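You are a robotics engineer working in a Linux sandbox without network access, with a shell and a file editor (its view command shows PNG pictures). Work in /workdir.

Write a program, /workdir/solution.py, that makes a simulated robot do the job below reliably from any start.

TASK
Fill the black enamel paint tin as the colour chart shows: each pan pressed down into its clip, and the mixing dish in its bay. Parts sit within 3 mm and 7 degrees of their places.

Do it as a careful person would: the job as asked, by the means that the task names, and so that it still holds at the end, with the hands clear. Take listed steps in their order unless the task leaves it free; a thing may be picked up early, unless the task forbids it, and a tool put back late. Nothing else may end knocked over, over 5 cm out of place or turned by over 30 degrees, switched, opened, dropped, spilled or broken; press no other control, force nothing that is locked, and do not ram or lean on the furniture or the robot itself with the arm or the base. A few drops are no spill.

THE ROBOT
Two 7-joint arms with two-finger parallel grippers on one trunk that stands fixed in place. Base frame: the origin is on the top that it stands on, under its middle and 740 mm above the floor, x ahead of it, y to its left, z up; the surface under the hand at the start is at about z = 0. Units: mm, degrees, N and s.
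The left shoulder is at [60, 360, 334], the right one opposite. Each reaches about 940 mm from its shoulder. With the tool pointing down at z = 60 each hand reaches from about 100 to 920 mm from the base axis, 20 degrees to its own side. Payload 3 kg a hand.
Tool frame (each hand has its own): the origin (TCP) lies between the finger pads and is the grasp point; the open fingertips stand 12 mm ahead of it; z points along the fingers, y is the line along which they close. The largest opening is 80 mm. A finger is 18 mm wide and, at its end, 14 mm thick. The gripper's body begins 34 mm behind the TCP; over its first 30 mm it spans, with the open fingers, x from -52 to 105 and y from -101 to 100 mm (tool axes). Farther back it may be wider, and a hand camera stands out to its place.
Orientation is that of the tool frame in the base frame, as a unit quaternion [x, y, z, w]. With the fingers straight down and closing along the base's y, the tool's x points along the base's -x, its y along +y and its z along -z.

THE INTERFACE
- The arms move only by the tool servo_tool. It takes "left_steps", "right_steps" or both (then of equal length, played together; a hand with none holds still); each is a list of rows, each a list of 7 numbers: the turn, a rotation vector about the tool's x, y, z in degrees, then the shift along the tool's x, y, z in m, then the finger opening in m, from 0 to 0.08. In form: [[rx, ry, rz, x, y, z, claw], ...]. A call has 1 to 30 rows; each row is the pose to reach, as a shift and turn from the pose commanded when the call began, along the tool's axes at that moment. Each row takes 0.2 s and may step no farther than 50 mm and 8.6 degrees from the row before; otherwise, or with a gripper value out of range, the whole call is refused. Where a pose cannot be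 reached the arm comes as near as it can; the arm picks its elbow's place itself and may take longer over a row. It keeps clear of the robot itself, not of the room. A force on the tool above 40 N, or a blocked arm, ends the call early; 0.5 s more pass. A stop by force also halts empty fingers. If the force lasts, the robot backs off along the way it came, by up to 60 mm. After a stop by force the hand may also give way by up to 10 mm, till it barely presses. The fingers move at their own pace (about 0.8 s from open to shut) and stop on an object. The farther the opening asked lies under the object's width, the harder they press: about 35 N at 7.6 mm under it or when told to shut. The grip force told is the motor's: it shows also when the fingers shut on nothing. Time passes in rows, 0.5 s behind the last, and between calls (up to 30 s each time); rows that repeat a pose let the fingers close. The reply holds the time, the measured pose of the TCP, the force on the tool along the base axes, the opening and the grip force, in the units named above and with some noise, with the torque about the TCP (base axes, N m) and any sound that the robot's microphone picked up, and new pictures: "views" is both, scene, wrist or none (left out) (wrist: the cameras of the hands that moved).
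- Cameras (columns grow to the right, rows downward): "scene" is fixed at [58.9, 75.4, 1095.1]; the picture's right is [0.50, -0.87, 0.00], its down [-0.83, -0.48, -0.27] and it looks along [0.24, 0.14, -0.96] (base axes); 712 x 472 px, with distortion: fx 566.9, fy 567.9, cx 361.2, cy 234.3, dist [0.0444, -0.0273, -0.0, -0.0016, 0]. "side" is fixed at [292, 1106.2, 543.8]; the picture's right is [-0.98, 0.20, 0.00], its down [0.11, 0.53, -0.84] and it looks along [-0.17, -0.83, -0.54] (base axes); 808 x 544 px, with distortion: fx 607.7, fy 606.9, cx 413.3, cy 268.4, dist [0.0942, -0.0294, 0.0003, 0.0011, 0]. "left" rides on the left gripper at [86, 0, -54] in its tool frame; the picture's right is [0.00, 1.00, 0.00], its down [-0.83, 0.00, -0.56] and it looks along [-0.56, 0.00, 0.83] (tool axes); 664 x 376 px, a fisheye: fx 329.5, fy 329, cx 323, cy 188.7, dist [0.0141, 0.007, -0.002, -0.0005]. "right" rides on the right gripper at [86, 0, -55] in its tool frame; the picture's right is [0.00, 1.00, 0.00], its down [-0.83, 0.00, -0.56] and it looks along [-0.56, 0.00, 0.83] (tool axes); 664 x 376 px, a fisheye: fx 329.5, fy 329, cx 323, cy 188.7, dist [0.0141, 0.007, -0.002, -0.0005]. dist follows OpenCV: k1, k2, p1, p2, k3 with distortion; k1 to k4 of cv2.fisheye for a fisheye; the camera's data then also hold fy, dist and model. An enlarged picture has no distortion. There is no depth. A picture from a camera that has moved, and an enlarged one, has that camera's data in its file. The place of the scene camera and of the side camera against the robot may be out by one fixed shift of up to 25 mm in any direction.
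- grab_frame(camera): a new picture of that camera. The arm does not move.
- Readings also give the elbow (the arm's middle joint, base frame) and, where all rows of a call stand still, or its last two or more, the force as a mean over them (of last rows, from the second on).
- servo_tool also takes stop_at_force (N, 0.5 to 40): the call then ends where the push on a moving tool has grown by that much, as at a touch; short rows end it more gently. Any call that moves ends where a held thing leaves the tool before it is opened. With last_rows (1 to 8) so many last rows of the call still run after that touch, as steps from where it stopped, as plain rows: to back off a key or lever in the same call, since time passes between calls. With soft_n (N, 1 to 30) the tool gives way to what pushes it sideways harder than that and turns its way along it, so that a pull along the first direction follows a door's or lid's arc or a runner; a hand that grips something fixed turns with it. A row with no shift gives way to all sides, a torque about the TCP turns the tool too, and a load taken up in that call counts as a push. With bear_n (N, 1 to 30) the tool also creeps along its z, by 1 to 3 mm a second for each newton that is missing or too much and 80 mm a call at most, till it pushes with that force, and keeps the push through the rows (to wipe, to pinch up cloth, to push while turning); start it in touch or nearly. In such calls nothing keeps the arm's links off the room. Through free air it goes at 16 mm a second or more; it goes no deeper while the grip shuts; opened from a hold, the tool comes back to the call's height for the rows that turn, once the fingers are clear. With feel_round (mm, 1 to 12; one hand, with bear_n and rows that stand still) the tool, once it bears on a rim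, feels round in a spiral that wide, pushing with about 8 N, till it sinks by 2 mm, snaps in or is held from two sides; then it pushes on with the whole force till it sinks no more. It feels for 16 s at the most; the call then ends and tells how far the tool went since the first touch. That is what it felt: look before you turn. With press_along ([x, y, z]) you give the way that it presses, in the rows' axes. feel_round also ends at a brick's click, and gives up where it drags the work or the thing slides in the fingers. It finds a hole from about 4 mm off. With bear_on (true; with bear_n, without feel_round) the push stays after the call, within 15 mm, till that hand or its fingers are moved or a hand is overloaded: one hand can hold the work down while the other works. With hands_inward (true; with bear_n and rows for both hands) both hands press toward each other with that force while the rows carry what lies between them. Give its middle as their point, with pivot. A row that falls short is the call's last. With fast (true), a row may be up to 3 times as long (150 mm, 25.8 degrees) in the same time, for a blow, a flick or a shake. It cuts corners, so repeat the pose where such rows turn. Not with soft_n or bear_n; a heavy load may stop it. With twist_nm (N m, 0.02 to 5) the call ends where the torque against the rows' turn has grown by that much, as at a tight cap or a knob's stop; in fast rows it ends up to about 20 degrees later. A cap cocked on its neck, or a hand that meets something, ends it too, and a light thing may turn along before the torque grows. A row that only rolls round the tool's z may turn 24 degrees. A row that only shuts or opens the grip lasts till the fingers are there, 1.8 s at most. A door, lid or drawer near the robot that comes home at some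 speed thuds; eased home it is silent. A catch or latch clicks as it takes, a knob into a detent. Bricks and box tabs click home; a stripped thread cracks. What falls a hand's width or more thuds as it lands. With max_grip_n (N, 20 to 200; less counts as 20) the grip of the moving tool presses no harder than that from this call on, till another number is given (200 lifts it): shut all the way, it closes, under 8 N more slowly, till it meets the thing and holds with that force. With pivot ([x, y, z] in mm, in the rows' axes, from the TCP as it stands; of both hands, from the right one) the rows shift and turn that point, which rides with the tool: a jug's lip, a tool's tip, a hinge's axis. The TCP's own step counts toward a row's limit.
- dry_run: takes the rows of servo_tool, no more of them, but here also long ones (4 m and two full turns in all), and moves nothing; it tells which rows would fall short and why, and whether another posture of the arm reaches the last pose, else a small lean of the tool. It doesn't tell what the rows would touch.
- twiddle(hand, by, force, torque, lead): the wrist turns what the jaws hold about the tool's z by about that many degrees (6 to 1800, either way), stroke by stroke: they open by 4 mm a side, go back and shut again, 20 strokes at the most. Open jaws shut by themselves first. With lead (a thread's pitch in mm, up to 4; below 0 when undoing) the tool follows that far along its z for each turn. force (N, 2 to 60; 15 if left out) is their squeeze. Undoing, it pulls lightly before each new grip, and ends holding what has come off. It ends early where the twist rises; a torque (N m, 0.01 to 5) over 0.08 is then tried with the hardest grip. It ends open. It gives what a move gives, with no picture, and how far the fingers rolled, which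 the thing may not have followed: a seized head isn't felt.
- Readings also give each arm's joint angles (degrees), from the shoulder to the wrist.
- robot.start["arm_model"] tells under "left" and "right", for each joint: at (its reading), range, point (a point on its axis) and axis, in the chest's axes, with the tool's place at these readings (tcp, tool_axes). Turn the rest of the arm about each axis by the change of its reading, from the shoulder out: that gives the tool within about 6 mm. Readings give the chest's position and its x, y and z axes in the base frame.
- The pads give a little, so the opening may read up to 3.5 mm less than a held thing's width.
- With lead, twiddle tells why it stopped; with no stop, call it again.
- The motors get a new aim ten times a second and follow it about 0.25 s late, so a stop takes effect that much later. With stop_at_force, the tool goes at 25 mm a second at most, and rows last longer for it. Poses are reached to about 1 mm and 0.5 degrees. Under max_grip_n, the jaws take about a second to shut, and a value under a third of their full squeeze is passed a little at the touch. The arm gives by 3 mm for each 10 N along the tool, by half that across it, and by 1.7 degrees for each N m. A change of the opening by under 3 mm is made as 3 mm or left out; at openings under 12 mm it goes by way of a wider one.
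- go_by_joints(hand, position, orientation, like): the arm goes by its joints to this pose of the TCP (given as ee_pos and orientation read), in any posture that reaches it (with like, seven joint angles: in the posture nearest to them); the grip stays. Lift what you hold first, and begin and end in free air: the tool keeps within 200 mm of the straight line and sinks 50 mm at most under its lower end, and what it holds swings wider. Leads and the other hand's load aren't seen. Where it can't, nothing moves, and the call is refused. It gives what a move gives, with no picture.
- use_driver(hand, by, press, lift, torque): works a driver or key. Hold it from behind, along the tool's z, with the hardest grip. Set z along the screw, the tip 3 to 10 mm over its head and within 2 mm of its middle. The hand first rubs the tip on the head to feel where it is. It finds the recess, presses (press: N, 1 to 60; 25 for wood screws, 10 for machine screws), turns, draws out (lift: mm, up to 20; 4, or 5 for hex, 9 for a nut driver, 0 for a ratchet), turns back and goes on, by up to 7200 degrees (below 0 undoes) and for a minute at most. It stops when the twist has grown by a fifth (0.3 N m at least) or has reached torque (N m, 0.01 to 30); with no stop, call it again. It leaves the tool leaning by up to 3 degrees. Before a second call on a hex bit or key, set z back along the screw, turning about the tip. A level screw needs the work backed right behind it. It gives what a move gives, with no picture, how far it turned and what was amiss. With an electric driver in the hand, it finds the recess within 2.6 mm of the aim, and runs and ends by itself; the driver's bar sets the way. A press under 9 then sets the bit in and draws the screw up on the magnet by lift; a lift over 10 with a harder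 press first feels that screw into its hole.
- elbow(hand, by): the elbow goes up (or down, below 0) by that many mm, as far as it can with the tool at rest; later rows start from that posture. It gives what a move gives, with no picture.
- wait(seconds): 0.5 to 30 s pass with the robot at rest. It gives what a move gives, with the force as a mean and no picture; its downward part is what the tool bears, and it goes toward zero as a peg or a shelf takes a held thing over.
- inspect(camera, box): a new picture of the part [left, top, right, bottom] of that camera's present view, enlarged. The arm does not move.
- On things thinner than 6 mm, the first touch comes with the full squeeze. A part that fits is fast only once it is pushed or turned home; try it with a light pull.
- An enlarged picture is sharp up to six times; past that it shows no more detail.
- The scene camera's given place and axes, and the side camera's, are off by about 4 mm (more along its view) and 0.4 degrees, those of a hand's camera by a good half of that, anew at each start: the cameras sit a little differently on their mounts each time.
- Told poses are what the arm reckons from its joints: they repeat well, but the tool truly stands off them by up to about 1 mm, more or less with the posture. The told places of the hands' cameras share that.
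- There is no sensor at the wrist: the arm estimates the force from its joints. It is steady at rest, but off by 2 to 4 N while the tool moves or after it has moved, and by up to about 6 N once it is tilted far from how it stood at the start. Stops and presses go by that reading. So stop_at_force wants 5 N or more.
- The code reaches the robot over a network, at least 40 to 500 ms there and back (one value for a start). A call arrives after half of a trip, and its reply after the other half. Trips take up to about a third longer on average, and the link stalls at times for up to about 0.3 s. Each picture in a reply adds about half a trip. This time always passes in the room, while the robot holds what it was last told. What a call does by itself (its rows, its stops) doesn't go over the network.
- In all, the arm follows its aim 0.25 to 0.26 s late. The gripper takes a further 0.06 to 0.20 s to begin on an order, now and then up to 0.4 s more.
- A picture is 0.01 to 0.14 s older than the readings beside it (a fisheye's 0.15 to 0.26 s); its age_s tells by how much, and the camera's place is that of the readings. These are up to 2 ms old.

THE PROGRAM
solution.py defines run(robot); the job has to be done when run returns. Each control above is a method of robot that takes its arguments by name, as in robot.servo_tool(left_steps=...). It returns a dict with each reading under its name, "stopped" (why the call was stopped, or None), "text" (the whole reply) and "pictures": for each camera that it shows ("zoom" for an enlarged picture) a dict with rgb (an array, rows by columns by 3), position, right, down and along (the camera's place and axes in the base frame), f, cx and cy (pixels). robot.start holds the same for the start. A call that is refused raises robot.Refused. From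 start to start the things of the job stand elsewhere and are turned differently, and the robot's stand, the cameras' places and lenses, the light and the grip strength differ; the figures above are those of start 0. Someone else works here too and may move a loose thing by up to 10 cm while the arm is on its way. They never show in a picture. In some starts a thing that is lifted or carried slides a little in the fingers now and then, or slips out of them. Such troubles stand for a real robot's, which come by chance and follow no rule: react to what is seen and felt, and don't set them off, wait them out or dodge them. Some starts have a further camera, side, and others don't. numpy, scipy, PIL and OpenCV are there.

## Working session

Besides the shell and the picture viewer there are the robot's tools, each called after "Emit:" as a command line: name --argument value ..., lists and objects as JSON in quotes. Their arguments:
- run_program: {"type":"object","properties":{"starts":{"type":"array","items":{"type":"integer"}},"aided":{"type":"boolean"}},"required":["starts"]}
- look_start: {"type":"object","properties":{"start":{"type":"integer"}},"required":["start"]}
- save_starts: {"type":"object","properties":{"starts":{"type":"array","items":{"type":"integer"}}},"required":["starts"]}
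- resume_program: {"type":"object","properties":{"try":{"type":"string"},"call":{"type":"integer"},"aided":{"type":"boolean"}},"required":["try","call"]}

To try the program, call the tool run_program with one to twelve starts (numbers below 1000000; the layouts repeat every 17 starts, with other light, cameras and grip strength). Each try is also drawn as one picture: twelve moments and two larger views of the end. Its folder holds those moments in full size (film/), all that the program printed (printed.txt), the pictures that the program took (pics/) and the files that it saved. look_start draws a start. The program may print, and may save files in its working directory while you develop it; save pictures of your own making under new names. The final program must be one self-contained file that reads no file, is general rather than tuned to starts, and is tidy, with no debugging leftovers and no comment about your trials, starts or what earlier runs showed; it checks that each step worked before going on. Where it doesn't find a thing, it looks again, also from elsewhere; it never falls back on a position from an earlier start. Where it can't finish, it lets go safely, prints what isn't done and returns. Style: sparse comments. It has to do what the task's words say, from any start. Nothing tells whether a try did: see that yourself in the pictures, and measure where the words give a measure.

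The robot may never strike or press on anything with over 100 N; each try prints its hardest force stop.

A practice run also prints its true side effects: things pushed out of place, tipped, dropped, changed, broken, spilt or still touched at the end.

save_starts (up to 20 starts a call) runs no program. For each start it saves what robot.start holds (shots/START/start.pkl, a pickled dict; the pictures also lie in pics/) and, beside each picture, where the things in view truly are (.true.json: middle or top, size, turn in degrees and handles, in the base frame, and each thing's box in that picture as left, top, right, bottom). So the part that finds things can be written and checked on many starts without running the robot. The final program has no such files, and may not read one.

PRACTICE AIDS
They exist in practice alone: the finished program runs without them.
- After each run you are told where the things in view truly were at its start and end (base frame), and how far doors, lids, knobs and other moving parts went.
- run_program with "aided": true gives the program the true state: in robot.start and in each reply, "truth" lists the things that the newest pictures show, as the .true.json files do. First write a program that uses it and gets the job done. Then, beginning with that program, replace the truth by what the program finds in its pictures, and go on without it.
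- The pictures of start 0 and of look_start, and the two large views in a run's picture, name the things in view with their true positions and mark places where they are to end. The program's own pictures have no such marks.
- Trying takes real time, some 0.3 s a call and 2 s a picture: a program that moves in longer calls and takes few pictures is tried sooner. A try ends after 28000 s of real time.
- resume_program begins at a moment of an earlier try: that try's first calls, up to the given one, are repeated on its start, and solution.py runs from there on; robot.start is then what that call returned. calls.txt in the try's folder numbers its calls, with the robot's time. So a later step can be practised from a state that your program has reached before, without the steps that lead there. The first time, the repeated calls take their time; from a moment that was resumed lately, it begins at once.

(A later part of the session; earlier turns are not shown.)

```bash
cd /workdir && cat src/00_head.py src/35_shape.py src/40_things.py
```

```text
"""Fills the paint tin as the colour chart shows. Units: mm, degrees, N; all places in the base frame."""
from collections import Counter
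from contextlib import suppress
from copy import copy
from dataclasses import dataclass, replace
from itertools import islice, product

import cv2
import numpy as np
from scipy import fft, ndimage
from scipy.optimize import linear_sum_assignment
from scipy.spatial import ConvexHull
from scipy.spatial.transform import Rotation

UP = np.array([0.0, 0.0, 1.0])


def turn(axis, angle):
    return Rotation.from_euler(axis, angle, degrees=True).as_matrix()


def pointing_down(yaw, lean=0.0, roll=0.0):
    """Tool axes that close along yaw + 90; a positive lean lifts the hand's camera."""
    return turn('z', yaw) @ np.diag([-1.0, 1.0, -1.0]) @ turn('y', lean) @ turn('x', roll)


def yaw_of(R):
    return np.degrees(np.arctan2(R[1, 0], R[0, 0]))


def wrap(angle, period=360.0):
    return (angle + period / 2) % period - period / 2


def norm(v):
    return np.linalg.norm(v, axis=-1)


# ---------------------------------------------------------------- finding shapes by their edges

@dataclass(eq=False)
class Pose:
    centre: np.ndarray
    R: np.ndarray

    def __call__(self, points):
        return self.centre + np.asarray(points, float) @ self.R.T

    def local(self, points):
        return (points - self.centre) @ self.R

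    def __matmul__(self, other):
        return Pose(self(other.centre), self.R @ other.R)

    def inverse(self):
        return Pose(self.local(np.zeros(3)), self.R.T)

    def moved(self, shift=0.0, spin=0.0):
        return Pose(self.centre + shift, self.R @ turn('z', spin))

    def solid(self, size, centre=(0, 0, 0), **options):
        """A box that stands on a point of this frame."""
        return Solid(self(np.add(centre, size[2] / 2 * UP)), size, self.R, **options)


def outline(centre, size, sign=0, facing=0, sides='xy', trim=0.0):
    """Edges of a level rectangle. Sign 1 is brighter inside; facing 1 shows only from outside, -1 from inside."""
    edges = []
    for axis, side in product(map('xy'.index, sides), (-1, 1)):
        across, along = side * np.eye(3)[axis], np.eye(3)[1 - axis]
        edges.append((centre + across * size[axis] / 2, along * (size[1 - axis] - 2 * trim), across, sign, facing))
    return edges


class Shape:
    def __init__(self, edges, piece=15.0, size=None):
        self.size = size
        pieces = [(middle + span * ((k + 0.5) / count - 0.5), span / count, *rest) for middle, span, *rest in edges
                  for count in [int(np.ceil(norm(span) / piece))] for k in range(count)]
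        self.middle, self.span, self.across, self.sign, self.facing = map(np.array, zip(*pieces))

    def search(self, views, centre, size, pitch, yaws, least, tolerance=1.0):
        """Level poses where the pictures' edges run like the shape's, with their scores."""
        ground, tensor = sheet(centre, (size, size), pitch), 0
        for view in views:
            sharp = max(pitch * view.focal[0] / norm(view.origin - centre) / 2.5, 0.3)
            image = view.sample(ground, cv2.GaussianBlur(view.rgb.astype(np.float32), (0, 0), sharp))
            slope = (cv2.Scharr(image, -1, 1, 0) + 1j * cv2.Scharr(image, -1, 0, 1)) / (32 * view.level)
            square = (slope ** 2).mean(2) * view.sees(ground)
            tensor = tensor + square / (np.abs(square) + 0.025 ** 2) / len(views)
        tensor = ndimage.gaussian_filter(tensor, tolerance / pitch)
        side = fft.next_fast_len(len(ground) + int(norm(self.middle[:, :2]).max() / pitch) + 2)
        spectrum = fft.fft2(tensor.astype(np.complex64), (side, side))
        top = self.facing == 0
        points = (self.middle[top] + np.linspace(-0.45, 0.45, 10)[:, None, None] * self.span[top]) @ [1, 1j, 0]
        weight = np.tile((self.across[top] @ [1, 1j, 0]) ** 2 * norm(self.span[top]), (10, 1))
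        best, angle = np.zeros(tensor.shape), np.zeros(tensor.shape)
        for yaw in yaws:
            spin = np.exp(1j * np.radians(yaw))
            at = points * spin / pitch
            kernel = np.zeros((side, side), np.complex64)
            np.add.at(kernel, (np.round(at.imag).astype(int), np.round(at.real).astype(int)), weight * spin ** 2)
            score = fft.ifft2(spectrum * fft.fft2(kernel).conj()).real[:len(best), :len(best)] / np.abs(weight).sum()
            angle[score > best] = yaw
            best = np.maximum(best, score)
        peaks = np.argwhere((best > least) & (best == ndimage.maximum_filter(best, int(12 / pitch) + 1)))
        found = [(best[i, j], Pose(ground[i, j] * [1, 1, 0], turn('z', angle[i, j]))) for i, j in peaks]
        return sorted(found, key=lambda peak: -peak[0])

    def responses(self, view, pose, offsets, covers):
        """How strong each visible piece's edge is at offsets across it."""
        middle, span, across = pose(self.middle), self.span @ pose.R.T, self.across @ pose.R.T
        sight = middle - view.origin
        normal = np.cross(span, sight)
        gain = (normal * across).sum(1)
        seen = view.sees(middle + span / 2) & view.sees(middle - span / 2) & (np.abs(gain) > 0.2 * norm(normal))
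        seen &= self.facing * (sight * across).sum(1) <= -0.1 * norm(sight) * np.abs(self.facing)
        for solid, share in product(covers, (-0.4, 0.4)):
            seen &= ~solid.blocks(view.origin, middle + share * span)
        if not seen.any():
            return None
        grid = (middle[seen, None, None] + np.linspace(-0.47, 0.47, 16)[:, None, None] * span[seen, None, None]
                + offsets[:, None] * across[seen, None, None])
        profile = view.sample(grid.reshape(-1, len(offsets), 3)).reshape(*grid.shape).mean(1)
        step = offsets[1] - offsets[0]
        blur = max(0.8 * np.median(norm(sight[seen])) / view.focal[0], 0.12, 0.6 * step)
        slope = ndimage.gaussian_filter1d(profile, blur / step, 1, order=1) * blur / step / view.level
        sign = self.sign[seen, None]
        strength = np.sqrt((slope ** 2).mean(2)) * (sign * slope.mean(2) <= 0)
        return strength / (strength + 0.04), middle[seen], normal[seen] / gain[seen, None], seen

    def fit(self, views, pose, shifts, turns, covers=(), finest=0.2):
        """Moves the pose within the given shifts (vectors) and turns (rotation vectors) to where the edges are."""
        twists = np.array([[*shift, 0, 0, 0] for shift in shifts] + [[0, 0, 0, *np.radians(t)] for t in turns], float)
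        steps = np.array(list(product(np.linspace(-1, 1, 9 if len(twists) < 5 else 5), repeat=len(twists))))
        while True:
            spread = norm(twists[:, :3]).max()
            offsets = np.linspace(-1, 1, 97) * (2.5 * spread + 1)
            found = [r for view in views if (r := self.responses(view, pose, offsets, covers))]
            if not found:
                return pose, np.zeros(1)
            strength, middle, normal, _ = map(np.concatenate, zip(*found))
            strength = ndimage.maximum_filter1d(strength, 1 + 2 * int(spread / 6 / (offsets[1] - offsets[0])), 1)
            moved = steps @ twists @ np.c_[normal, np.cross(middle - pose.centre, normal)].T
            at = np.clip((moved - offsets[0]) / (offsets[1] - offsets[0]), 0, len(offsets) - 1.001)
            rows, index = np.arange(len(middle)), at.astype(int)
            met = strength[rows, index] * (index + 1 - at) + strength[rows, index + 1] * (at - index)
            best = np.argmax(met.mean(1) - 0.003 * (steps ** 2).sum(1) * min(spread, 1))
            twist = steps[best] @ twists
            pose = Pose(pose.centre + twist[:3], Rotation.from_rotvec(twist[3:]).as_matrix() @ pose.R)
            if spread <= finest:
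                return pose, met[best]
            twists = twists * 0.4

    def settle(self, views, pose, shift, yaw, height=0.0, covers=(), finest=0.2):
        """Fits a level pose; its height may change along the first view's line of sight."""
        sight = views[0].origin - pose.centre
        shifts = [pose.R[:, 0] * shift, pose.R[:, 1] * shift] + [sight * height / sight[2]] * (height > 0)
        return self.fit(views, pose, shifts, [UP * yaw], covers, finest)


# ---------------------------------------------------------------- the things of the job

PAN_SIZE, DISH_SIZE = np.array([19.0, 30.0, 12.0]), np.array([40.0, 100.0, 16.0])
PLATE, TRAY = 8.0, 6.0
# Even white paint is darker than this share of the bare pan's brightness.
BARE = 0.95

# The tin's x runs toward the dish, its y toward the hinge. Places 0 to 7 are the hinge row, 16 is the bay.
PITCH, ROW, BAY = 22.4, 25.05, 16
PLACES = np.array([[-29.57 + PITCH * (k - 3.5), v, PLATE] for v in (ROW, -ROW) for k in range(8)] + [[98.1, 0, 6.3]])
DIVIDERS = np.array([[-29.57 + PITCH * (k - 4), v, 12.1] for v in (ROW, -ROW) for k in range(9)])
GUIDES = [([98.1 + u, v, 11.9], (2.75, 14)) for u in (-22.3, 22.3) for v in (-40, 40)]
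RAILS = [([98.1, v, 11.9], (48, 2.75)) for v in (-52.1, 52.1)]
TIN = Shape(outline([0, 0, 20.8], (260, 120.7), 1, trim=9) + outline([-29.57, 0, PLATE], (187.3, 98.9), trim=2)
            + [edge for place in DIVIDERS for edge in outline(place, (1.3, 21), sides='x')]
            + [edge for place in PLACES[:BAY] for edge in outline(place + 6 * UP, (9, 34.2), sides='y')]
            + [edge for place, size in GUIDES for edge in outline(place, size, 1, sides='x')]
            + [edge for place, size in RAILS for edge in outline(place, size, 1, sides='y')], 22)

PAN_OUTLINE = Shape(outline([0, 0, 12], (18.1, 29.1), trim=1.5), 30)
PAN = Shape(outline([0, 0, 12], (18.8, 29.7), 1, trim=1) + outline([0, 0, 12], (17, 27.9), -1, trim=1), 10, PAN_SIZE)
DISH = Shape(outline([0, 0, 16], (39, 97.8), 1, trim=3)
             + [edge for v in (-31.4, 0, 31.4) for edge in outline([0, v, 16], (31.8, 27.8), trim=6)], 20, DISH_SIZE)
# A pan that lies paint down, and one on its side with the paint toward its x.
FLIPPED, TIPPED = (Shape(outline(size[2] * UP, size - 0.25, trim=1) + outline(0 * UP, size - 0.25, facing=1, trim=1), 10, size)
                   for size in (PAN_SIZE, PAN_SIZE[::-1]))

# The chart is a leaning A3 card; its x runs along its foot, its y up its face.
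CHART_LEAN = turn('z', -90) @ turn('x', 59.5)
SWATCHES = np.array([[-175.3 + 41 * k, v, 0] for v in (195.5, 97) for k in range(8)])
CHART = Shape([edge for place in SWATCHES for edge in outline(place, (35.5, 69.5), -1, trim=3)]
              + outline([0, 148.5, 0], (420, 297), 1, trim=10), 70)
CHART_ENDS = Shape(outline([0, 148.5, 0], (420, 297), 1, sides='x', trim=10)
                   + outline([0, 136.5, 0], (400, 209), -1, sides='x', trim=14)
                   + outline([0, 136.5, 0], (396, 209), 1, sides='x', trim=14), 50)
CHART_ROW = Shape([edge for a in SWATCHES[:8, 0] for edge in outline([0, -a, 0], (16, 35.5), sides='y')])


def patch(view, pose, centre, size, pitch=1.0):
    """The colours seen on a rectangle of a thing."""
    points = sheet(pose(centre), size, pitch, pose.R)
    return view.sample(points)[view.sees(points)].astype(float)


def find_chart(view):
    """The chart's pose, the colours of its sixteen places relative to its paper, and how well it fits."""
    def fitted(pose, shifts):
        for shift in shifts:
            pose, met = CHART.settle([view], pose, shift, shift / 6, shift / 2, finest=1)
        return met.sum() / len(CHART.sign), pose

    def ends(pose):
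        return CHART_ENDS.settle([view], pose, 3, 0.5, finest=1)[1].sum() / len(CHART_ENDS.sign)

    row = CHART_LEAN @ [0, SWATCHES[0, 1], 0]
    middle = view.origin * [0, 1, 0] + [600, 0, row[2] + 5]
    found = [fitted(Pose(pose(5 * UP - row * [1, 0, 0]), pose.R @ CHART_LEAN), (20, 6))
             for _, pose in CHART_ROW.search([view], middle, 900, 2.5, range(-45, 46, 2), 0.25, 2.5)[:8]]
    score, pose = max(found, key=lambda fit: fit[0], default=(0, None))
    if score < 0.35:
        return None
    # The swatches repeat, so the card's ends must tell which column is which.
    columns = [fitted(Pose(pose([41 * k, 0, 0]), pose.R), (8,)) for k in range(-3, 4)]
    score, pose = max(columns, key=lambda fit: ends(fit[1]))
    if score < 0.42 or ends(pose) < 0.3 or not view.sees(pose(SWATCHES)).all():
        return None
    paper = [np.percentile(patch(view, pose, [a, 153, 0], (41, 20), 2), 80, axis=0) for a in SWATCHES[:, 0]]
    paint = [np.median(patch(view, pose, place, (18, 40), 2), 0) for place in SWATCHES]
    return pose, np.array(paint) / paper, score


def find_tin(views, covers=()):
    """The tin's pose and how well it fits, from whole pictures."""
    best = (0, None)
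    for view in views:
        below = view.origin * [1, 1, 0] + 14 * UP
        for _, pose in TIN.search([view], below, 620, 2.5, range(0, 360, 3), 0.2, 2.0)[:2]:
            for spin in (0, 180):
                fitted, met = TIN.settle([view], Pose(pose.centre, pose.R @ turn('z', spin)), 8, 3, 3, covers, 1)
                best = max(best, (met.sum() / len(TIN.sign), fitted), key=lambda found: found[0])
    return best


@dataclass(eq=False)
class Part:
    """A pan or the dish. A stray lies on the tin, askew or tumbled."""
    shape: Shape
    pose: Pose
    colour: np.ndarray = None
    blur: float = 0.0
    stray: bool = False

    @property
    def size(self):
        return self.shape.size

    def span(self, spin):
        """The width between the fingers; along its length the dish is held by its two cross walls."""
        if spin % 90:
            return norm(self.size[:2])
        return self.size[0] if spin % 180 else 35 if self.shape is DISH else self.size[1]


def blur_at(view, pose):
    sight = view.origin - pose.centre
    return norm(sight) ** 3 / sight[2] ** 2


def rings_of(view, pose):
    """The colours along a pan's four sides: inside its rim, on it, outside it and well away; all relative to the rim."""
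    sides = PAN_OUTLINE.middle[:, None] + np.linspace(-0.5, 0.5, 16)[:, None] * PAN_OUTLINE.span[:, None]
    rings = [pose(sides + PAN_OUTLINE.across[:, None] * offset) for offset in (-2.5, -1.2, -0.7, -0.3, 0, 0.3, 2.5, 9)]
    inner, *rim, outer, ground = np.array([np.median(view.sample(ring), 1) for ring in rings], float)
    white = np.sort(np.max(rim, 0), 0)[1:].mean(0) + 1
    return np.array([inner, np.max(rim, 0), outer, ground]) / white, white


def paint_of(view, pose):
    """A pan's colour relative to its white rim."""
    return np.median(patch(view, pose, 12 * UP, (13, 24)), 0) / rings_of(view, pose)[1]


def read_pan(view, pose):
    """The pan at its true height, if one lies there."""
    inside = patch(view, pose, 12 * UP, (13, 24))
    if len(inside) < 250 or view.sees(pose(PAN.middle)).mean() < 0.85:
        return None
    (inner, rim, outer, ground), white = rings_of(view, pose)
    paint, ground = paint_of(view, pose), np.median(ground.mean(1))
    even = (inside / white).std(0).mean() < 0.06 and np.abs(inner - paint).mean(1).max() < 0.08
    coloured = (rim.min(1) - inner.min(1)).min() > 0.2
    pale = (rim.min(1) - outer.min(1)).min() > 0.15 and ground < 0.8 and paint.min() > 0.6
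    if not even or not (coloured or pale):
        return None
    pose = Pose(view.slide(pose(12 * UP), 12 + TRAY * (ground < 0.4)) - 12 * UP, pose.R)
    return Part(PAN, pose, paint, blur_at(view, pose)) if paint.min() < BARE else Part(FLIPPED, pose, stray=True)


def find_pans(view, centre, size):
    peaks = PAN_OUTLINE.search([view], centre * [1, 1, 0] + 15 * UP, size, 0.9, range(0, 180, 6), 0.42)[:40]
    poses = [PAN.settle([view], pose.moved(3 * UP), 2.5, 6, finest=0.4)[0] for _, pose in peaks]
    return [pan for pose in poses if (pan := read_pan(view, pose))]


def find_dish(view, centre, size):
    """The dish, if the picture shows all of it."""
    best, found = 0.67, []
    for _, pose in DISH.search([view], centre * [1, 1, 0] + 20 * UP, size, 1.5, range(0, 180, 3), 0.35, 1.5)[:4]:
        pose, met = DISH.settle([view], Pose(pose.centre + 4 * UP, pose.R), 3, 3, 5, finest=0.4)
        body, ground = (np.concatenate([patch(view, pose, [side * u, 0, 16], (1, 90)) for side in (-1, 1)])
                        for u in (18, 29))
        score = np.sort(met)[:-6].mean() if len(met) == len(DISH.sign) else 0
        if score > best and np.median(body) > 0.7 * view.level:
            on_tray = len(ground) > 0 and np.median(ground) < 0.4 * np.median(body)
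            pose.centre = view.slide(pose(16 * UP), 16 + TRAY * on_tray) - 16 * UP
            best, found = score, [Part(DISH, pose, blur=blur_at(view, pose))]
    return found


def find_blocks(views, shapes, centre, size, may_lie):
    """Shapes at any height and tilt in pictures from several sides, as (score, shape, pose)."""
    peaks = [(score, shape, pose.moved(level * UP)) for shape, level in product(shapes, range(0, 22, 4))
             for score, pose in shape.search(views, centre * [1, 1, 0] + (level + shape.size[2]) * UP, size, 1.0,
                                             range(0, 180, 4), 0.38)]
    tried, found = [], []
    for score, shape, pose in sorted(peaks, key=lambda peak: -peak[0]):
        if len(tried) > 15 or not may_lie(shape, pose) or any(
                shape is other and norm((pose.centre - centre)[:2]) < 5 for other, centre in tried):
            continue
        tried.append((shape, pose.centre))
        for shift, tilt, finest in ((3, 18, 1.3), (1.5, 7, 0.3)):
            pose, met = shape.fit(views, pose, shift * np.eye(3), np.r_[pose.R.T[:2], [UP / 3]] * tilt, finest=finest)
        tops = [patch(view, pose, shape.size[2] * UP, shape.size[:2] - 4).sum(1) + 30 for view in views]
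        uneven = [np.abs(np.log(top / np.median(top))).clip(max=0.15).mean() for top in tops if len(top) > 100]
        if len(met) > 20 and uneven and (shape is DISH or np.mean(uneven) < 0.075) and may_lie(shape, pose):
            found.append((score + np.sort(met)[:int(0.6 * len(met))].mean(), shape, pose))
    return found


def paint_side(views, pose):
    """1 if a tipped pan's paint seems to face its x, else -1."""
    walls = {1: [0.4], -1: [0.4]}
    for view, side in product(views, walls):
        wall = Pose(pose([6 * side, 0, 9.5]), pose.R @ turn('y', 90 * side))
        if wall.local(view.origin)[2] > 0.15 * norm(view.origin - wall.centre):
            face, top = patch(view, wall, 0 * UP, (9, 22)), patch(view, pose, 19 * UP, (8, 24))
            if len(face) and len(top):
                walls[side] += [(np.median(face, 0) / np.median(top, 0)).min()] * 3
    return min(walls, key=lambda side: np.mean(walls[side]))


def colour_gaps(paints, swatches):
    """How unlike each paint is to each swatch of the chart; brightness counts less than hue."""
    gap = np.array(paints)[:, None] - (0.075 + 0.75 * swatches)
    return norm(gap - 0.55 * gap.mean(2, keepdims=True))


def skin(view, pose, size):
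    """The slopes of brightness over a block's top and its wall toward +x, as a unit vector."""
    run = np.arange(0.5 - size[2], size[0] - 0.3, 0.2)
    path = np.c_[size[0] / 2 - run.clip(0), 0 * run, size[2] + run.clip(max=0)]
    points = pose(path[:, None] + np.arange(-size[1] / 2, size[1] / 2, 0.2)[:, None] * [0, 1, 0])
    light = cv2.GaussianBlur(np.log(view.sample(points).sum(2) + 30.0), (0, 0), 1.5)
    slopes = np.tanh(np.array(np.gradient(light)) / 0.02).ravel()
    return slopes / (norm(slopes) + 1e-9)


def pads(opening):
    """The borders of the black finger pads in the tool's frame."""
    edges = [((9, 9.12, 2.5), (0, 0, 11), (0, 1, 0)), ((0, 7.32, -5.3), (14, 0, 0), (0, 1, 0)),
             ((6.5, 4.5, 12.57), (0, 6, 0), (0, 0, 1)), ((-9, 4.5, -4.12), (0, 6, 0), (0, 0, -1))]
    return Shape([(np.add(middle, [0, opening / 2, 0]) * side, np.array(span), across * side, -1, 0)
                  for middle, span, across in edges for side in np.array([[1, 1, 1], [1, -1, 1]])], 6)
```

```bash
cd /workdir && cat src/60_hand.py src/80_plan.py
```

```text
# ---------------------------------------------------------------- driving a hand

LENS = np.array([86.0, 0.0, -54.0])
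PARK = np.array([0, -35, 0, 105, 0, 110, -45.0])


class Trouble(Exception):
    """A step did not work; the job looks again and goes on."""


class Hand:
    def __init__(self, robot, room, name):
        self.robot, self.room, self.name, self.arm = robot, room, name, room.arms[name]
        self.note(robot.start)
        self.aim, self.asked = self.tool, 80.0
        self.part = self.held = self.span = self.taken = None
        self.camera = robot.start['pictures'].get(name) or robot.grab_frame(camera=name)['pictures'][name]
        view = View(self.camera)
        self.mount = self.tool.inverse() @ Pose(view.origin, view.axes)
        self.lens_shift = np.zeros(3)

    def note(self, reply):
        self.tool = Pose(np.array(reply[self.name + '_ee_pos'], float),
                         Rotation.from_quat(reply[self.name + '_orientation']).as_matrix())
        self.width = reply[self.name + '_gripper_width']
        self.joints = self.room.joints[self.name] = np.array(reply[self.name + '_joint angles'], float)
        log('   ', round(reply['time'], 1), self.name[0], self.tool.centre.round(2), 'w', self.width, 'q', *np.int32(self.joints), 'F', reply[self.name + '_ft_force'], reply['stopped'] or '', reply.get('sound') or '')
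        return reply['stopped']

    def rows(self, goal, step):
        change = self.aim.inverse() @ goal
        twist = Rotation.from_matrix(change.R).as_rotvec(degrees=True)
        count = int(np.clip(np.ceil(max(norm(change.centre) / step, norm(twist) / 5)), 1, 27))
        return [np.r_[twist * k / count, change.centre * k / count / 1000, self.asked / 1000].tolist()
                for k in range(1, count + 1)]

    def reaches(self, goal):
        """Whether the hand can go to just above a pose, and down to it."""
        rows = self.rows(goal.moved(12 * UP), 10) + self.rows(goal, 10)[-1:]
        text = self.robot.dry_run(**{self.name + '_steps': rows})['text']
        if 'fall short' in text: log('dry', text[-200:])
        return 'fall short' not in text

    def glide(self, goal, step=10.0, hold=0, **options):
        """A straight move; gives the reason where it was stopped."""
        rows = self.rows(goal, step)
        reply = self.robot.servo_tool(**{self.name + '_steps': rows + rows[-1:] * hold}, **options)
        if stopped := self.note(reply):
            way = goal.centre - self.aim.centre
            goal = goal.moved(way * ((self.tool.centre - goal.centre) @ way) / max(way @ way, 1e-6))
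        if 'out of reach' in reply['text']: log('SHORT', (self.tool.centre - goal.centre).round(1))
        self.aim = self.tool if 'out of reach' in reply['text'] or 'now the measured' in (stopped or '') else goal
        return stopped

    def move(self, goal, step=10.0, **options):
        if stopped := self.glide(goal, step, **options):
            raise Trouble(f'the {self.name} hand was stopped: {stopped}')

    def back_off(self, goal, step=10.0):
        if self.glide(goal, step):
            self.move(goal, step / 2)

    def grip(self, opening):
        if abs(opening - self.asked) > 0.1 or abs(opening - self.width) > 1.5:
            self.asked = opening
            self.glide(self.aim)

    def holds(self):
        return self.width > self.asked + 3

    def load(self):
        """Points on the underside of the held part."""
        if self.part is not None:
            points = self.held(sheet(np.zeros(3), self.part.size[:2], self.part.size[0] / 2).reshape(-1, 3))
            return np.c_[points, np.full(len(points), 2.0)]

    def travel(self, goal):
        """Goes to a posture by a clear way; tells whether it got there."""
        path = self.room.route(self.arm, self.joints, np.array(goal, float), self.width, self.load())
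        if path is None: log('no route', self.name, self.joints.round(), np.round(goal))
        for stop in path or ():
            hops = int(np.abs((stop - self.joints) * [1, 1, 1, 1, 0.7, 0.7, 0.3]).max() / 55) + 1
            if not all(self.hop(q) for q in np.linspace(self.joints, stop, hops + 1)[1:]):
                self.room.refused.append((self.name, goal))
                return False
        return path is not None

    def hop(self, q, splits=2):
        goal = Pose(*(values[0] for values in self.arm.tool(q)))
        try:
            reply = self.robot.go_by_joints(hand=self.name, position=goal.centre.tolist(), like=q.tolist(),
                                            orientation=Rotation.from_matrix(goal.R).as_quat().tolist())
        except self.robot.Refused as refusal:
            log('refused', self.name, q.round(), 'from', self.joints.round(), splits)
            return splits > 0 and self.hop((self.joints + q) / 2, splits - 1) and self.hop(q, splits - 1)
        stopped = self.note(reply)
        self.aim = self.tool if stopped else goal
        if stopped:
            raise Trouble(f'the {self.name} arm was stopped: {stopped}')
        return True

    def park(self):
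        return np.abs(self.joints - PARK).max() < 8 or self.travel(PARK)

    def box_round(self, points):
        """The part of the camera's view that shows the points."""
        whole, lens = View(self.camera), self.tool @ self.mount
        whole.origin, whole.axes = lens.centre + self.tool.R @ self.lens_shift, lens.R
        at = whole.pixels(points).reshape(-1, 2)
        low = np.clip(at.min(0), 0, whole.size - 40)
        return [int(side) for side in np.r_[low, np.clip(at.max(0), low + 40, whole.size)]]

    def picture(self, box=None):
        """A picture of the hand's camera, enlarged to the box if there is one."""
        if box is None:
            picture = self.robot.grab_frame(camera=self.name)['pictures'][self.name]
        else:
            picture = self.robot.inspect(camera=self.name, box=box)['pictures']['zoom']
        view = View(picture, self.tool.R @ self.lens_shift)
        view.tool = self.tool
        finger = np.array([[x, y + self.width / 2, z] for x in (-5, 0, 5) for z in range(8, -36, -4)
                           for y in np.array([5, 8, 12]) + np.clip(-0.7 * (z + 5), 0, 12)], float)
        finger = self.tool(np.concatenate([finger, finger * [1, -1, 1]]))
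        view.hide(np.concatenate([np.c_[finger, np.full(len(finger), 6)], self.room.robot_balls()]))
        keep(self, view, picture)
        return view

    def close_up(self, centre, size, R):
        return self.picture(self.box_round(sheet(centre, size, min(size) / 8, R)))

    def take(self, part, held, span):
        """Notes a part as held, and how it looks between the fingers."""
        self.part, self.held, self.span = part, held, span
        pose = self.tool @ held
        box = self.box_round(sheet(pose(6 * UP), part.size[:2] + 25, 5, pose.R))
        self.taken = (self.tool, pose, box, self.picture(box))

    def sight_held(self):
        """Notes how far a pan has slid down since it was taken, and tells how like its old self it looks."""
        tool, pose, box, before = self.taken
        now = copy(before)
        now.rgb = self.picture(box).rgb
        quarter = max(range(4), key=lambda k: pose.moved(spin=90 * k).R[:, 0] @ tool.R[:, 0])
        facing, between = pose.moved(spin=90 * quarter), (PAN_SIZE[quarter % 2], self.span - 1.5, PAN_SIZE[2])
        sags = np.r_[0, np.arange(-3, 6, 0.25)]
        likeness = np.array([skin(now, facing.moved(-sag * UP), between) for sag in sags]) @ skin(before, facing, between)
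        best = likeness.argmax() if likeness.max() > likeness[0] + 0.08 else 0
        log('held', sags[likeness.argmax()], likeness.max().round(2), likeness[0].round(2), 'SLID' * int(abs(sags[best]) > 0.6))
        self.held = tool.inverse() @ pose.moved(-sags[best] * UP)
        return likeness[best]

    def calibrate(self, views):
        """Finds where the camera truly sits from the finger pads in its pictures, and corrects them."""
        own = []
        for view in views:
            if view.fisheye is not None:
                own.append(copy(view))
                own[-1].origin, own[-1].axes = view.tool.local(view.origin), view.tool.R.T @ view.axes
                own[-1].hidden = 0 * view.hidden
        pose = Pose(np.zeros(3), np.eye(3))
        for spread, finest in ((6, 1), (2, 0.1)):
            pose, _ = pads(self.width).fit(own, pose, spread * np.eye(3), [], finest=finest)
        self.lens_shift -= pose.centre
        log('lens', self.name, self.lens_shift.round(2))
        for view in views:
            view.origin = view.origin - view.tool.R @ pose.centre

    def face(self, spot, distances=(380, 440, 500), slants=(0, 12, 24, 36), yaws=range(0, 360, 30)):
        """Brings the camera to where it shows a spot; tells whether it got there."""
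        options = list(product(distances, slants, yaws))
        distance, slant, _ = np.array(options, float).T
        axes = np.array([pointing_down(yaw, 24 - tilt) for _, tilt, yaw in options])
        sight = np.array([turn('z', yaw) @ turn('y', -tilt) @ -UP for _, tilt, yaw in options]) * distance[:, None]
        q, index = self.arm.postures(spot - sight - axes @ LENS, axes)
        cost = self.arm.strain(q) + (slant / 3 + distance / 30)[index] + np.abs(q - self.joints).max(1) / 30
        tries = 0
        for k in np.argsort(cost):
            line = spot - sight[index[k]] * np.linspace(0.07, 0.92, 20)[None, :, None]
            if (not self.room.was_refused(self.arm, q[k]) and not self.room.shadowed(self.arm, q[[k]], line)[0]
                    and (np.ravel(self.room.clearance(self.arm, q[[k]], self.width, self.load())) > [10, -15]).all()):
                if self.travel(q[k]):
                    return True
                if (tries := tries + 1) == 4:
                    break
        return False


# ---------------------------------------------------------------- choosing grasps

DEPTH, SHALLOW = 5.2, 3.0
# A part held by its sides has to be let go this far above its place, as the fingers then meet the tin's rim.
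DROP = 4.5
PAD = sheet(np.array([0, 0, 2.7]), (18, 19), 0.5, turn('x', 90)).reshape(-1, 3)
LENGTHWISE, ACROSS, ANY_WAY = (0, 180), (90, 270), (0, 90, 180, 270)
ASKEW = tuple(spin + skew for spin in LENGTHWISE for skew in (-15, 15, 45, 60, 75, 105, 120, 135))
EASY, LEANING = (0, 10), (0, 10, -10, 20, -20, 30, 40, 45, 50)


@dataclass(frozen=True)
class Grasp:
    """Spin 0 and 180 close along the part's length; the shift is toward the hand's back."""
    spin: float
    lean: float
    shift: float = 0.0
    depth: float = DEPTH
    margin: float = 4.0

    def tool(self, part, pose):
        yaw = yaw_of(pose.R) + self.spin
        R = pointing_down(yaw, self.lean)
        top = pose.centre + part.size[2] * UP + turn('z', yaw)[:, 0] * self.shift
        return Pose(top - self.depth * UP - tip(PAD @ R.T, self.depth), R)

    def opening(self, part):
        return part.span(self.spin) + self.margin

    def cost(self):
        skew = wrap(self.spin, 90)
        return ((self.lean / 12) ** 2 + np.sqrt(3 * abs(self.shift)) + (6 + (skew / 15) ** 2 if skew else 0)
                + 2 * (self.depth < DEPTH) - (self.margin - 4) / 2)


@dataclass(frozen=True)
class Touch:
    """The shut fingertips on a part's top, or the lower finger alone of the rolled and wide open hand."""
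    spin: float
    lean: float
    roll: float = 0.0
    shift: float = 0.0

    def tool(self, part, pose):
        yaw = yaw_of(pose.R) + self.spin
        R = pointing_down(yaw, self.lean, self.roll)
        top = pose.centre + part.size[2] * UP + turn('z', yaw)[:, 0] * self.shift
        return Pose(top - tip((PAD + [0, 55 * np.sign(self.roll), 0]) @ R.T, 0.3), R)

    def opening(self, part):
        return 80 if self.roll else 0

    def cost(self):
        return (self.lean / 12) ** 2 + 6 * bool(self.roll) + abs(self.shift) / 2


def tip(points, depth):
    """The middle of the lowest points, at the height of the very lowest."""
    low = points[:, 2].min()
    return np.r_[points[points[:, 2] <= low + depth, :2].mean(0), low]


def grasps(spins, leans, shifts=(0,), depth=DEPTH, margin=4.0):
    return [Grasp(*option, depth, margin) for option in product(spins, leans, shifts)]


def rolling(part):
    """How far to lift a tumbled pan's x side to bring its paint up a quarter turn, and the grasps that allow it."""
    tilt, depth = (55, 9) if part.shape is TIPPED else (75, 6.5)
    leans = np.arange(tilt - 25, 51, 10)
    return tilt, grasps((0,), leans, (0, 3), depth, 8) + grasps((180,), leans - tilt, (0, -3), depth, 8)


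def touches(spins, leans, rolls=(0,), shifts=(0,)):
    return [Touch(*option) for option in product(spins, leans, rolls, shifts)]


def arc(pose, heading, bend, count):
    """Poses 15 mm apart, from a pose on along a heading in its own frame."""
    poses = [pose]
    for _ in range(count):
        poses.append(poses[-1].moved(poses[-1].R @ turn('z', heading + bend / 2)[:, 0] * 15, bend))
    return poses


def hover(tool):
    return tool.moved(12 * UP - 30 * tool.R[:, 2])


@dataclass
class Reach:
    cost: float
    choice: object
    posture: np.ndarray


def by_cost(reaches):
    return sorted(reaches, key=lambda reach: reach.cost)


class Planner:
    def __init__(self, bench):
        self.bench, self.room = bench, bench.room
        self.failures = []

    def follow(self, hand, tools, q, opening, ignore):
        """Follows the poses from the given postures; gives the new ones and their two clearances."""
        near, ok = hand.arm.solve(np.array([t.centre for t in tools]), np.array([t.R for t in tools]), q, 25, 0.3)
        gap, spare = self.room.clearance(hand.arm, near, opening, ignore=ignore, other=PARK)
        return near, np.where(ok & (np.abs(near - q).max(1) < 35), gap, -1), spare

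    def reaches(self, hand, tools, opening, ignore):
        """The postures from which the hand can come down to each pose, best first."""
        room, hovers = self.room, [hover(tool) for tool in tools]
        fit = np.flatnonzero((room.hand_gaps(tools, opening, ignore) > 0) & (room.hand_gaps(hovers, opening, ignore) > 0))
        if not len(fit):
            return []
        q, index = hand.arm.postures([tools[k].centre for k in fit], [tools[k].R for k in fit])
        index, gap, strain = fit[index], np.full(len(q), 30.0), hand.arm.strain(q)
        for poses in (tools, [tool.moved(12 * UP) for tool in tools], hovers):
            q, index, gap, strain = (values[gap > 0] for values in (q, index, gap, strain))
            if not len(q):
                return []
            q, here, spare = self.follow(hand, [poses[k] for k in index], q, opening, ignore)
            gap = np.minimum(gap, here)
        failed = [sum(name == hand.name and norm(tools[k].centre - old.centre) < 10
                      and norm((tools[k].R - old.R).ravel()) < 0.4 for name, old in self.failures) for k in index]
        cost = (np.maximum(strain, hand.arm.strain(q)) + 14 * np.exp(-gap / 2) + np.abs(q - hand.joints).max(1) / 60
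                - spare.clip(max=0) / 2 + 15 * np.array(failed) ** 2)
        return by_cost(Reach(cost[k], index[k], q[k]) for k in np.flatnonzero(gap > 0)
                       if not room.was_refused(hand.arm, q[k]))

    def picks(self, hand, part, options, pose=None):
        """The same for grasps of a part, where it lies or in another pose."""
        found = []
        for opening in {grasp.opening(part) for grasp in options}:
            alike = [grasp for grasp in options if grasp.opening(part) == opening]
            tools = [grasp.tool(part, pose or part.pose) for grasp in alike]
            found += [Reach(reach.cost + alike[reach.choice].cost(), alike[reach.choice], reach.posture)
                      for reach in self.reaches(hand, tools, opening, (part,))]
        return by_cost(found)

    def direct(self, hand, part, index, leans, shifts=(0,), pose=None):
        """Picks after which the same grasp can put the part in its place: by its ends, if there is room for that."""
        place, options = self.bench.place(index), grasps(LENGTHWISE, leans, shifts)
        tools = [grasp.tool(part, place) for grasp in grasps(LENGTHWISE, LEANING)]
        if self.room.hand_gaps(tools, part.span(0) + 5, ('tin',)).max() < 1.5:
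            place, options = place.moved(DROP * UP), grasps(ACROSS, leans, shifts, SHALLOW)
        picks = self.picks(hand, part, options, pose)
        if not picks:
            return []
        ends = self.reaches(hand, [grasp.tool(part, place) for grasp in options], options[0].opening(part) + 1, ('tin',))
        costs = {(options[end.choice].lean, options[end.choice].shift): end.cost for end in ends[::-1]}
        return by_cost(Reach(pick.cost + costs[key], pick.choice, pick.posture) for pick in picks
                       if (key := (pick.choice.lean, pick.choice.shift)) in costs)

    def free(self, part, centres):
        """How far each place on the bench is from everything but the part itself."""
        points = centres * [1, 1, 0] + 6 * UP
        gaps = [solid.distance(points) for key, solids in self.room.solids.items() if key is not part for solid in solids]
        return np.min(gaps + [self.bench.clutter.distance(points)], 0)

    def landings(self, part, near):
        """Open places amid the work to put a part down, the nearest first."""
        spots = sheet(np.array([300, 150, 0.0]), (360, 800), 20).reshape(-1, 3)
        spots = spots[self.bench.is_inside(spots) & (self.free(part, spots) > part.size[1] / 2 + 22)]
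        while len(spots):
            spot = spots[np.argmin(norm(spots - near) - 2 * self.free(part, spots).clip(max=70))]
            spots = spots[norm(spots - spot) > 70]
            yield spot

    def staged(self, hand, part, index, grasp, limit):
        """A pose to put the part down in with this grasp, from which it can go to its place, or else be rolled."""
        goal = part.pose if index is None else self.bench.place(index)
        for spot in islice(self.landings(part, (part.pose.centre + goal.centre) / 2), 12):
            poses = [Pose(spot, turn('z', yaw)) for yaw in range(0, 360, 45)]
            reaches = self.reaches(hand, [grasp.tool(part, pose) for pose in poses], grasp.opening(part) + 1, (part,))
            good = list(dict.fromkeys(reach.choice for reach in reaches if reach.cost < limit))
            for choice, taker in product(good[:3], self.bench.hands.values()):
                picks = (self.picks(taker, part, rolling(part)[1], poses[choice]) if index is None
                         else self.direct(taker, part, index, LEANING, pose=poses[choice]))
                if picks and picks[0].cost < limit + 5:
                    return poses[choice]
        return None

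    def roll(self, hand, part):
        """Picks of a tumbled pan, and poses to put it down in from which it tips onto its next face."""
        tilt, options = rolling(part)
        picks = [pick for pick in self.picks(hand, part, options) if pick.cost < 50]
        edge = part.size[0] / 2 * np.sin(np.radians(tilt)) * UP
        for spot in islice(self.landings(part, part.pose.centre), 10):
            poses = [Pose(spot + edge, turn('z', yaw) @ turn('y', -tilt)) for yaw in range(0, 360, 30)]
            for grasp in dict.fromkeys(pick.choice for pick in picks):
                hold = part.pose.inverse() @ grasp.tool(part, part.pose)
                reaches = self.reaches(hand, [pose @ hold for pose in poses], grasp.opening(part), (part,))
                if reaches and reaches[0].cost < 25:
                    return [pick for pick in picks if pick.choice == grasp], poses
        return None

    def pulls(self, part):
        """Ways over the bench to where the part can be grasped, the shortest first."""
        edge = sheet(np.zeros(3), part.size[:2], part.size[0] / 4).reshape(-1, 3)
        least = min(self.free(part, part.pose(edge)).min() - 0.5, 3)
        for count in (1, 2, 3, 5, 7, 9):
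            found = []
            for heading, bend in product(range(0, 360, 30), (0, -4, 4) if count > 3 else (0,)):
                way = arc(part.pose, heading, bend, count)
                swept = np.array([pose(edge) for pose in way])
                if self.free(part, swept).min() > least and self.bench.is_inside(way[-1].centre, 25):
                    costs = [picks[0].cost for hand in self.bench.hands.values()
                             if (picks := self.picks(hand, part, grasps(ANY_WAY, LEANING), way[-1]))]
                    found.append(Reach(min(costs, default=np.inf), way, None))
            yield from (pull.choice for pull in by_cost(found)[:4] if pull.cost < 20)

    def any_picks(self, hand, part):
        """Every way to take a part up, also askew or off its middle."""
        leans = (*LEANING, 55)
        if part.shape is DISH:
            options = grasps(LENGTHWISE, leans) + grasps(ACROSS, leans, range(-36, 37, 12))
        else:
            options = grasps(ANY_WAY, leans, (0, -4, 4)) + grasps(ASKEW, (0, 20, 40, 50, 55), (0, 4))
        if part.stray:
            options += [replace(grasp, depth=depth, margin=8) for grasp in options for depth in (DEPTH, SHALLOW)]
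        return self.picks(hand, part, options)

    def is_clear(self, part):
        """Whether a part lies clear of all else, and so flat."""
        return self.free(part, sheet(part.pose.centre, part.size[:2], 3, part.pose.R)).min() > 0

    def slide(self, hands, part, limit):
        """A hand, its ways to press on a pan's top, and the poses to draw the pan through."""
        options = (touches(range(0, 360, 15), (0, 20, -20, 40))
                   + touches(range(0, 360, 10), (30, 40), (-12, 12), (0, 3.5)))
        presses = {hand: [pick for pick in self.picks(hand, part, options) if pick.cost < limit][:30] for hand in hands}
        for way, hand in ((way, hand) for way in self.pulls(part) for hand in hands) if any(presses.values()) else ():
            if found := [pick for pick in presses[hand] if self.can_draw(hand, part, pick, way)]:
                return hand, found, way
        return None

    def can_draw(self, hand, part, pick, way):
        stops, q = [pick.choice.tool(part, pose) for pose in way], pick.posture[None]
        for stop in stops + [hover(stops[-1])]:
            q, gap, _ = self.follow(hand, [stop], q, pick.choice.opening(part), (part,))
            if gap[0] <= 0:
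                return False
        return True
```

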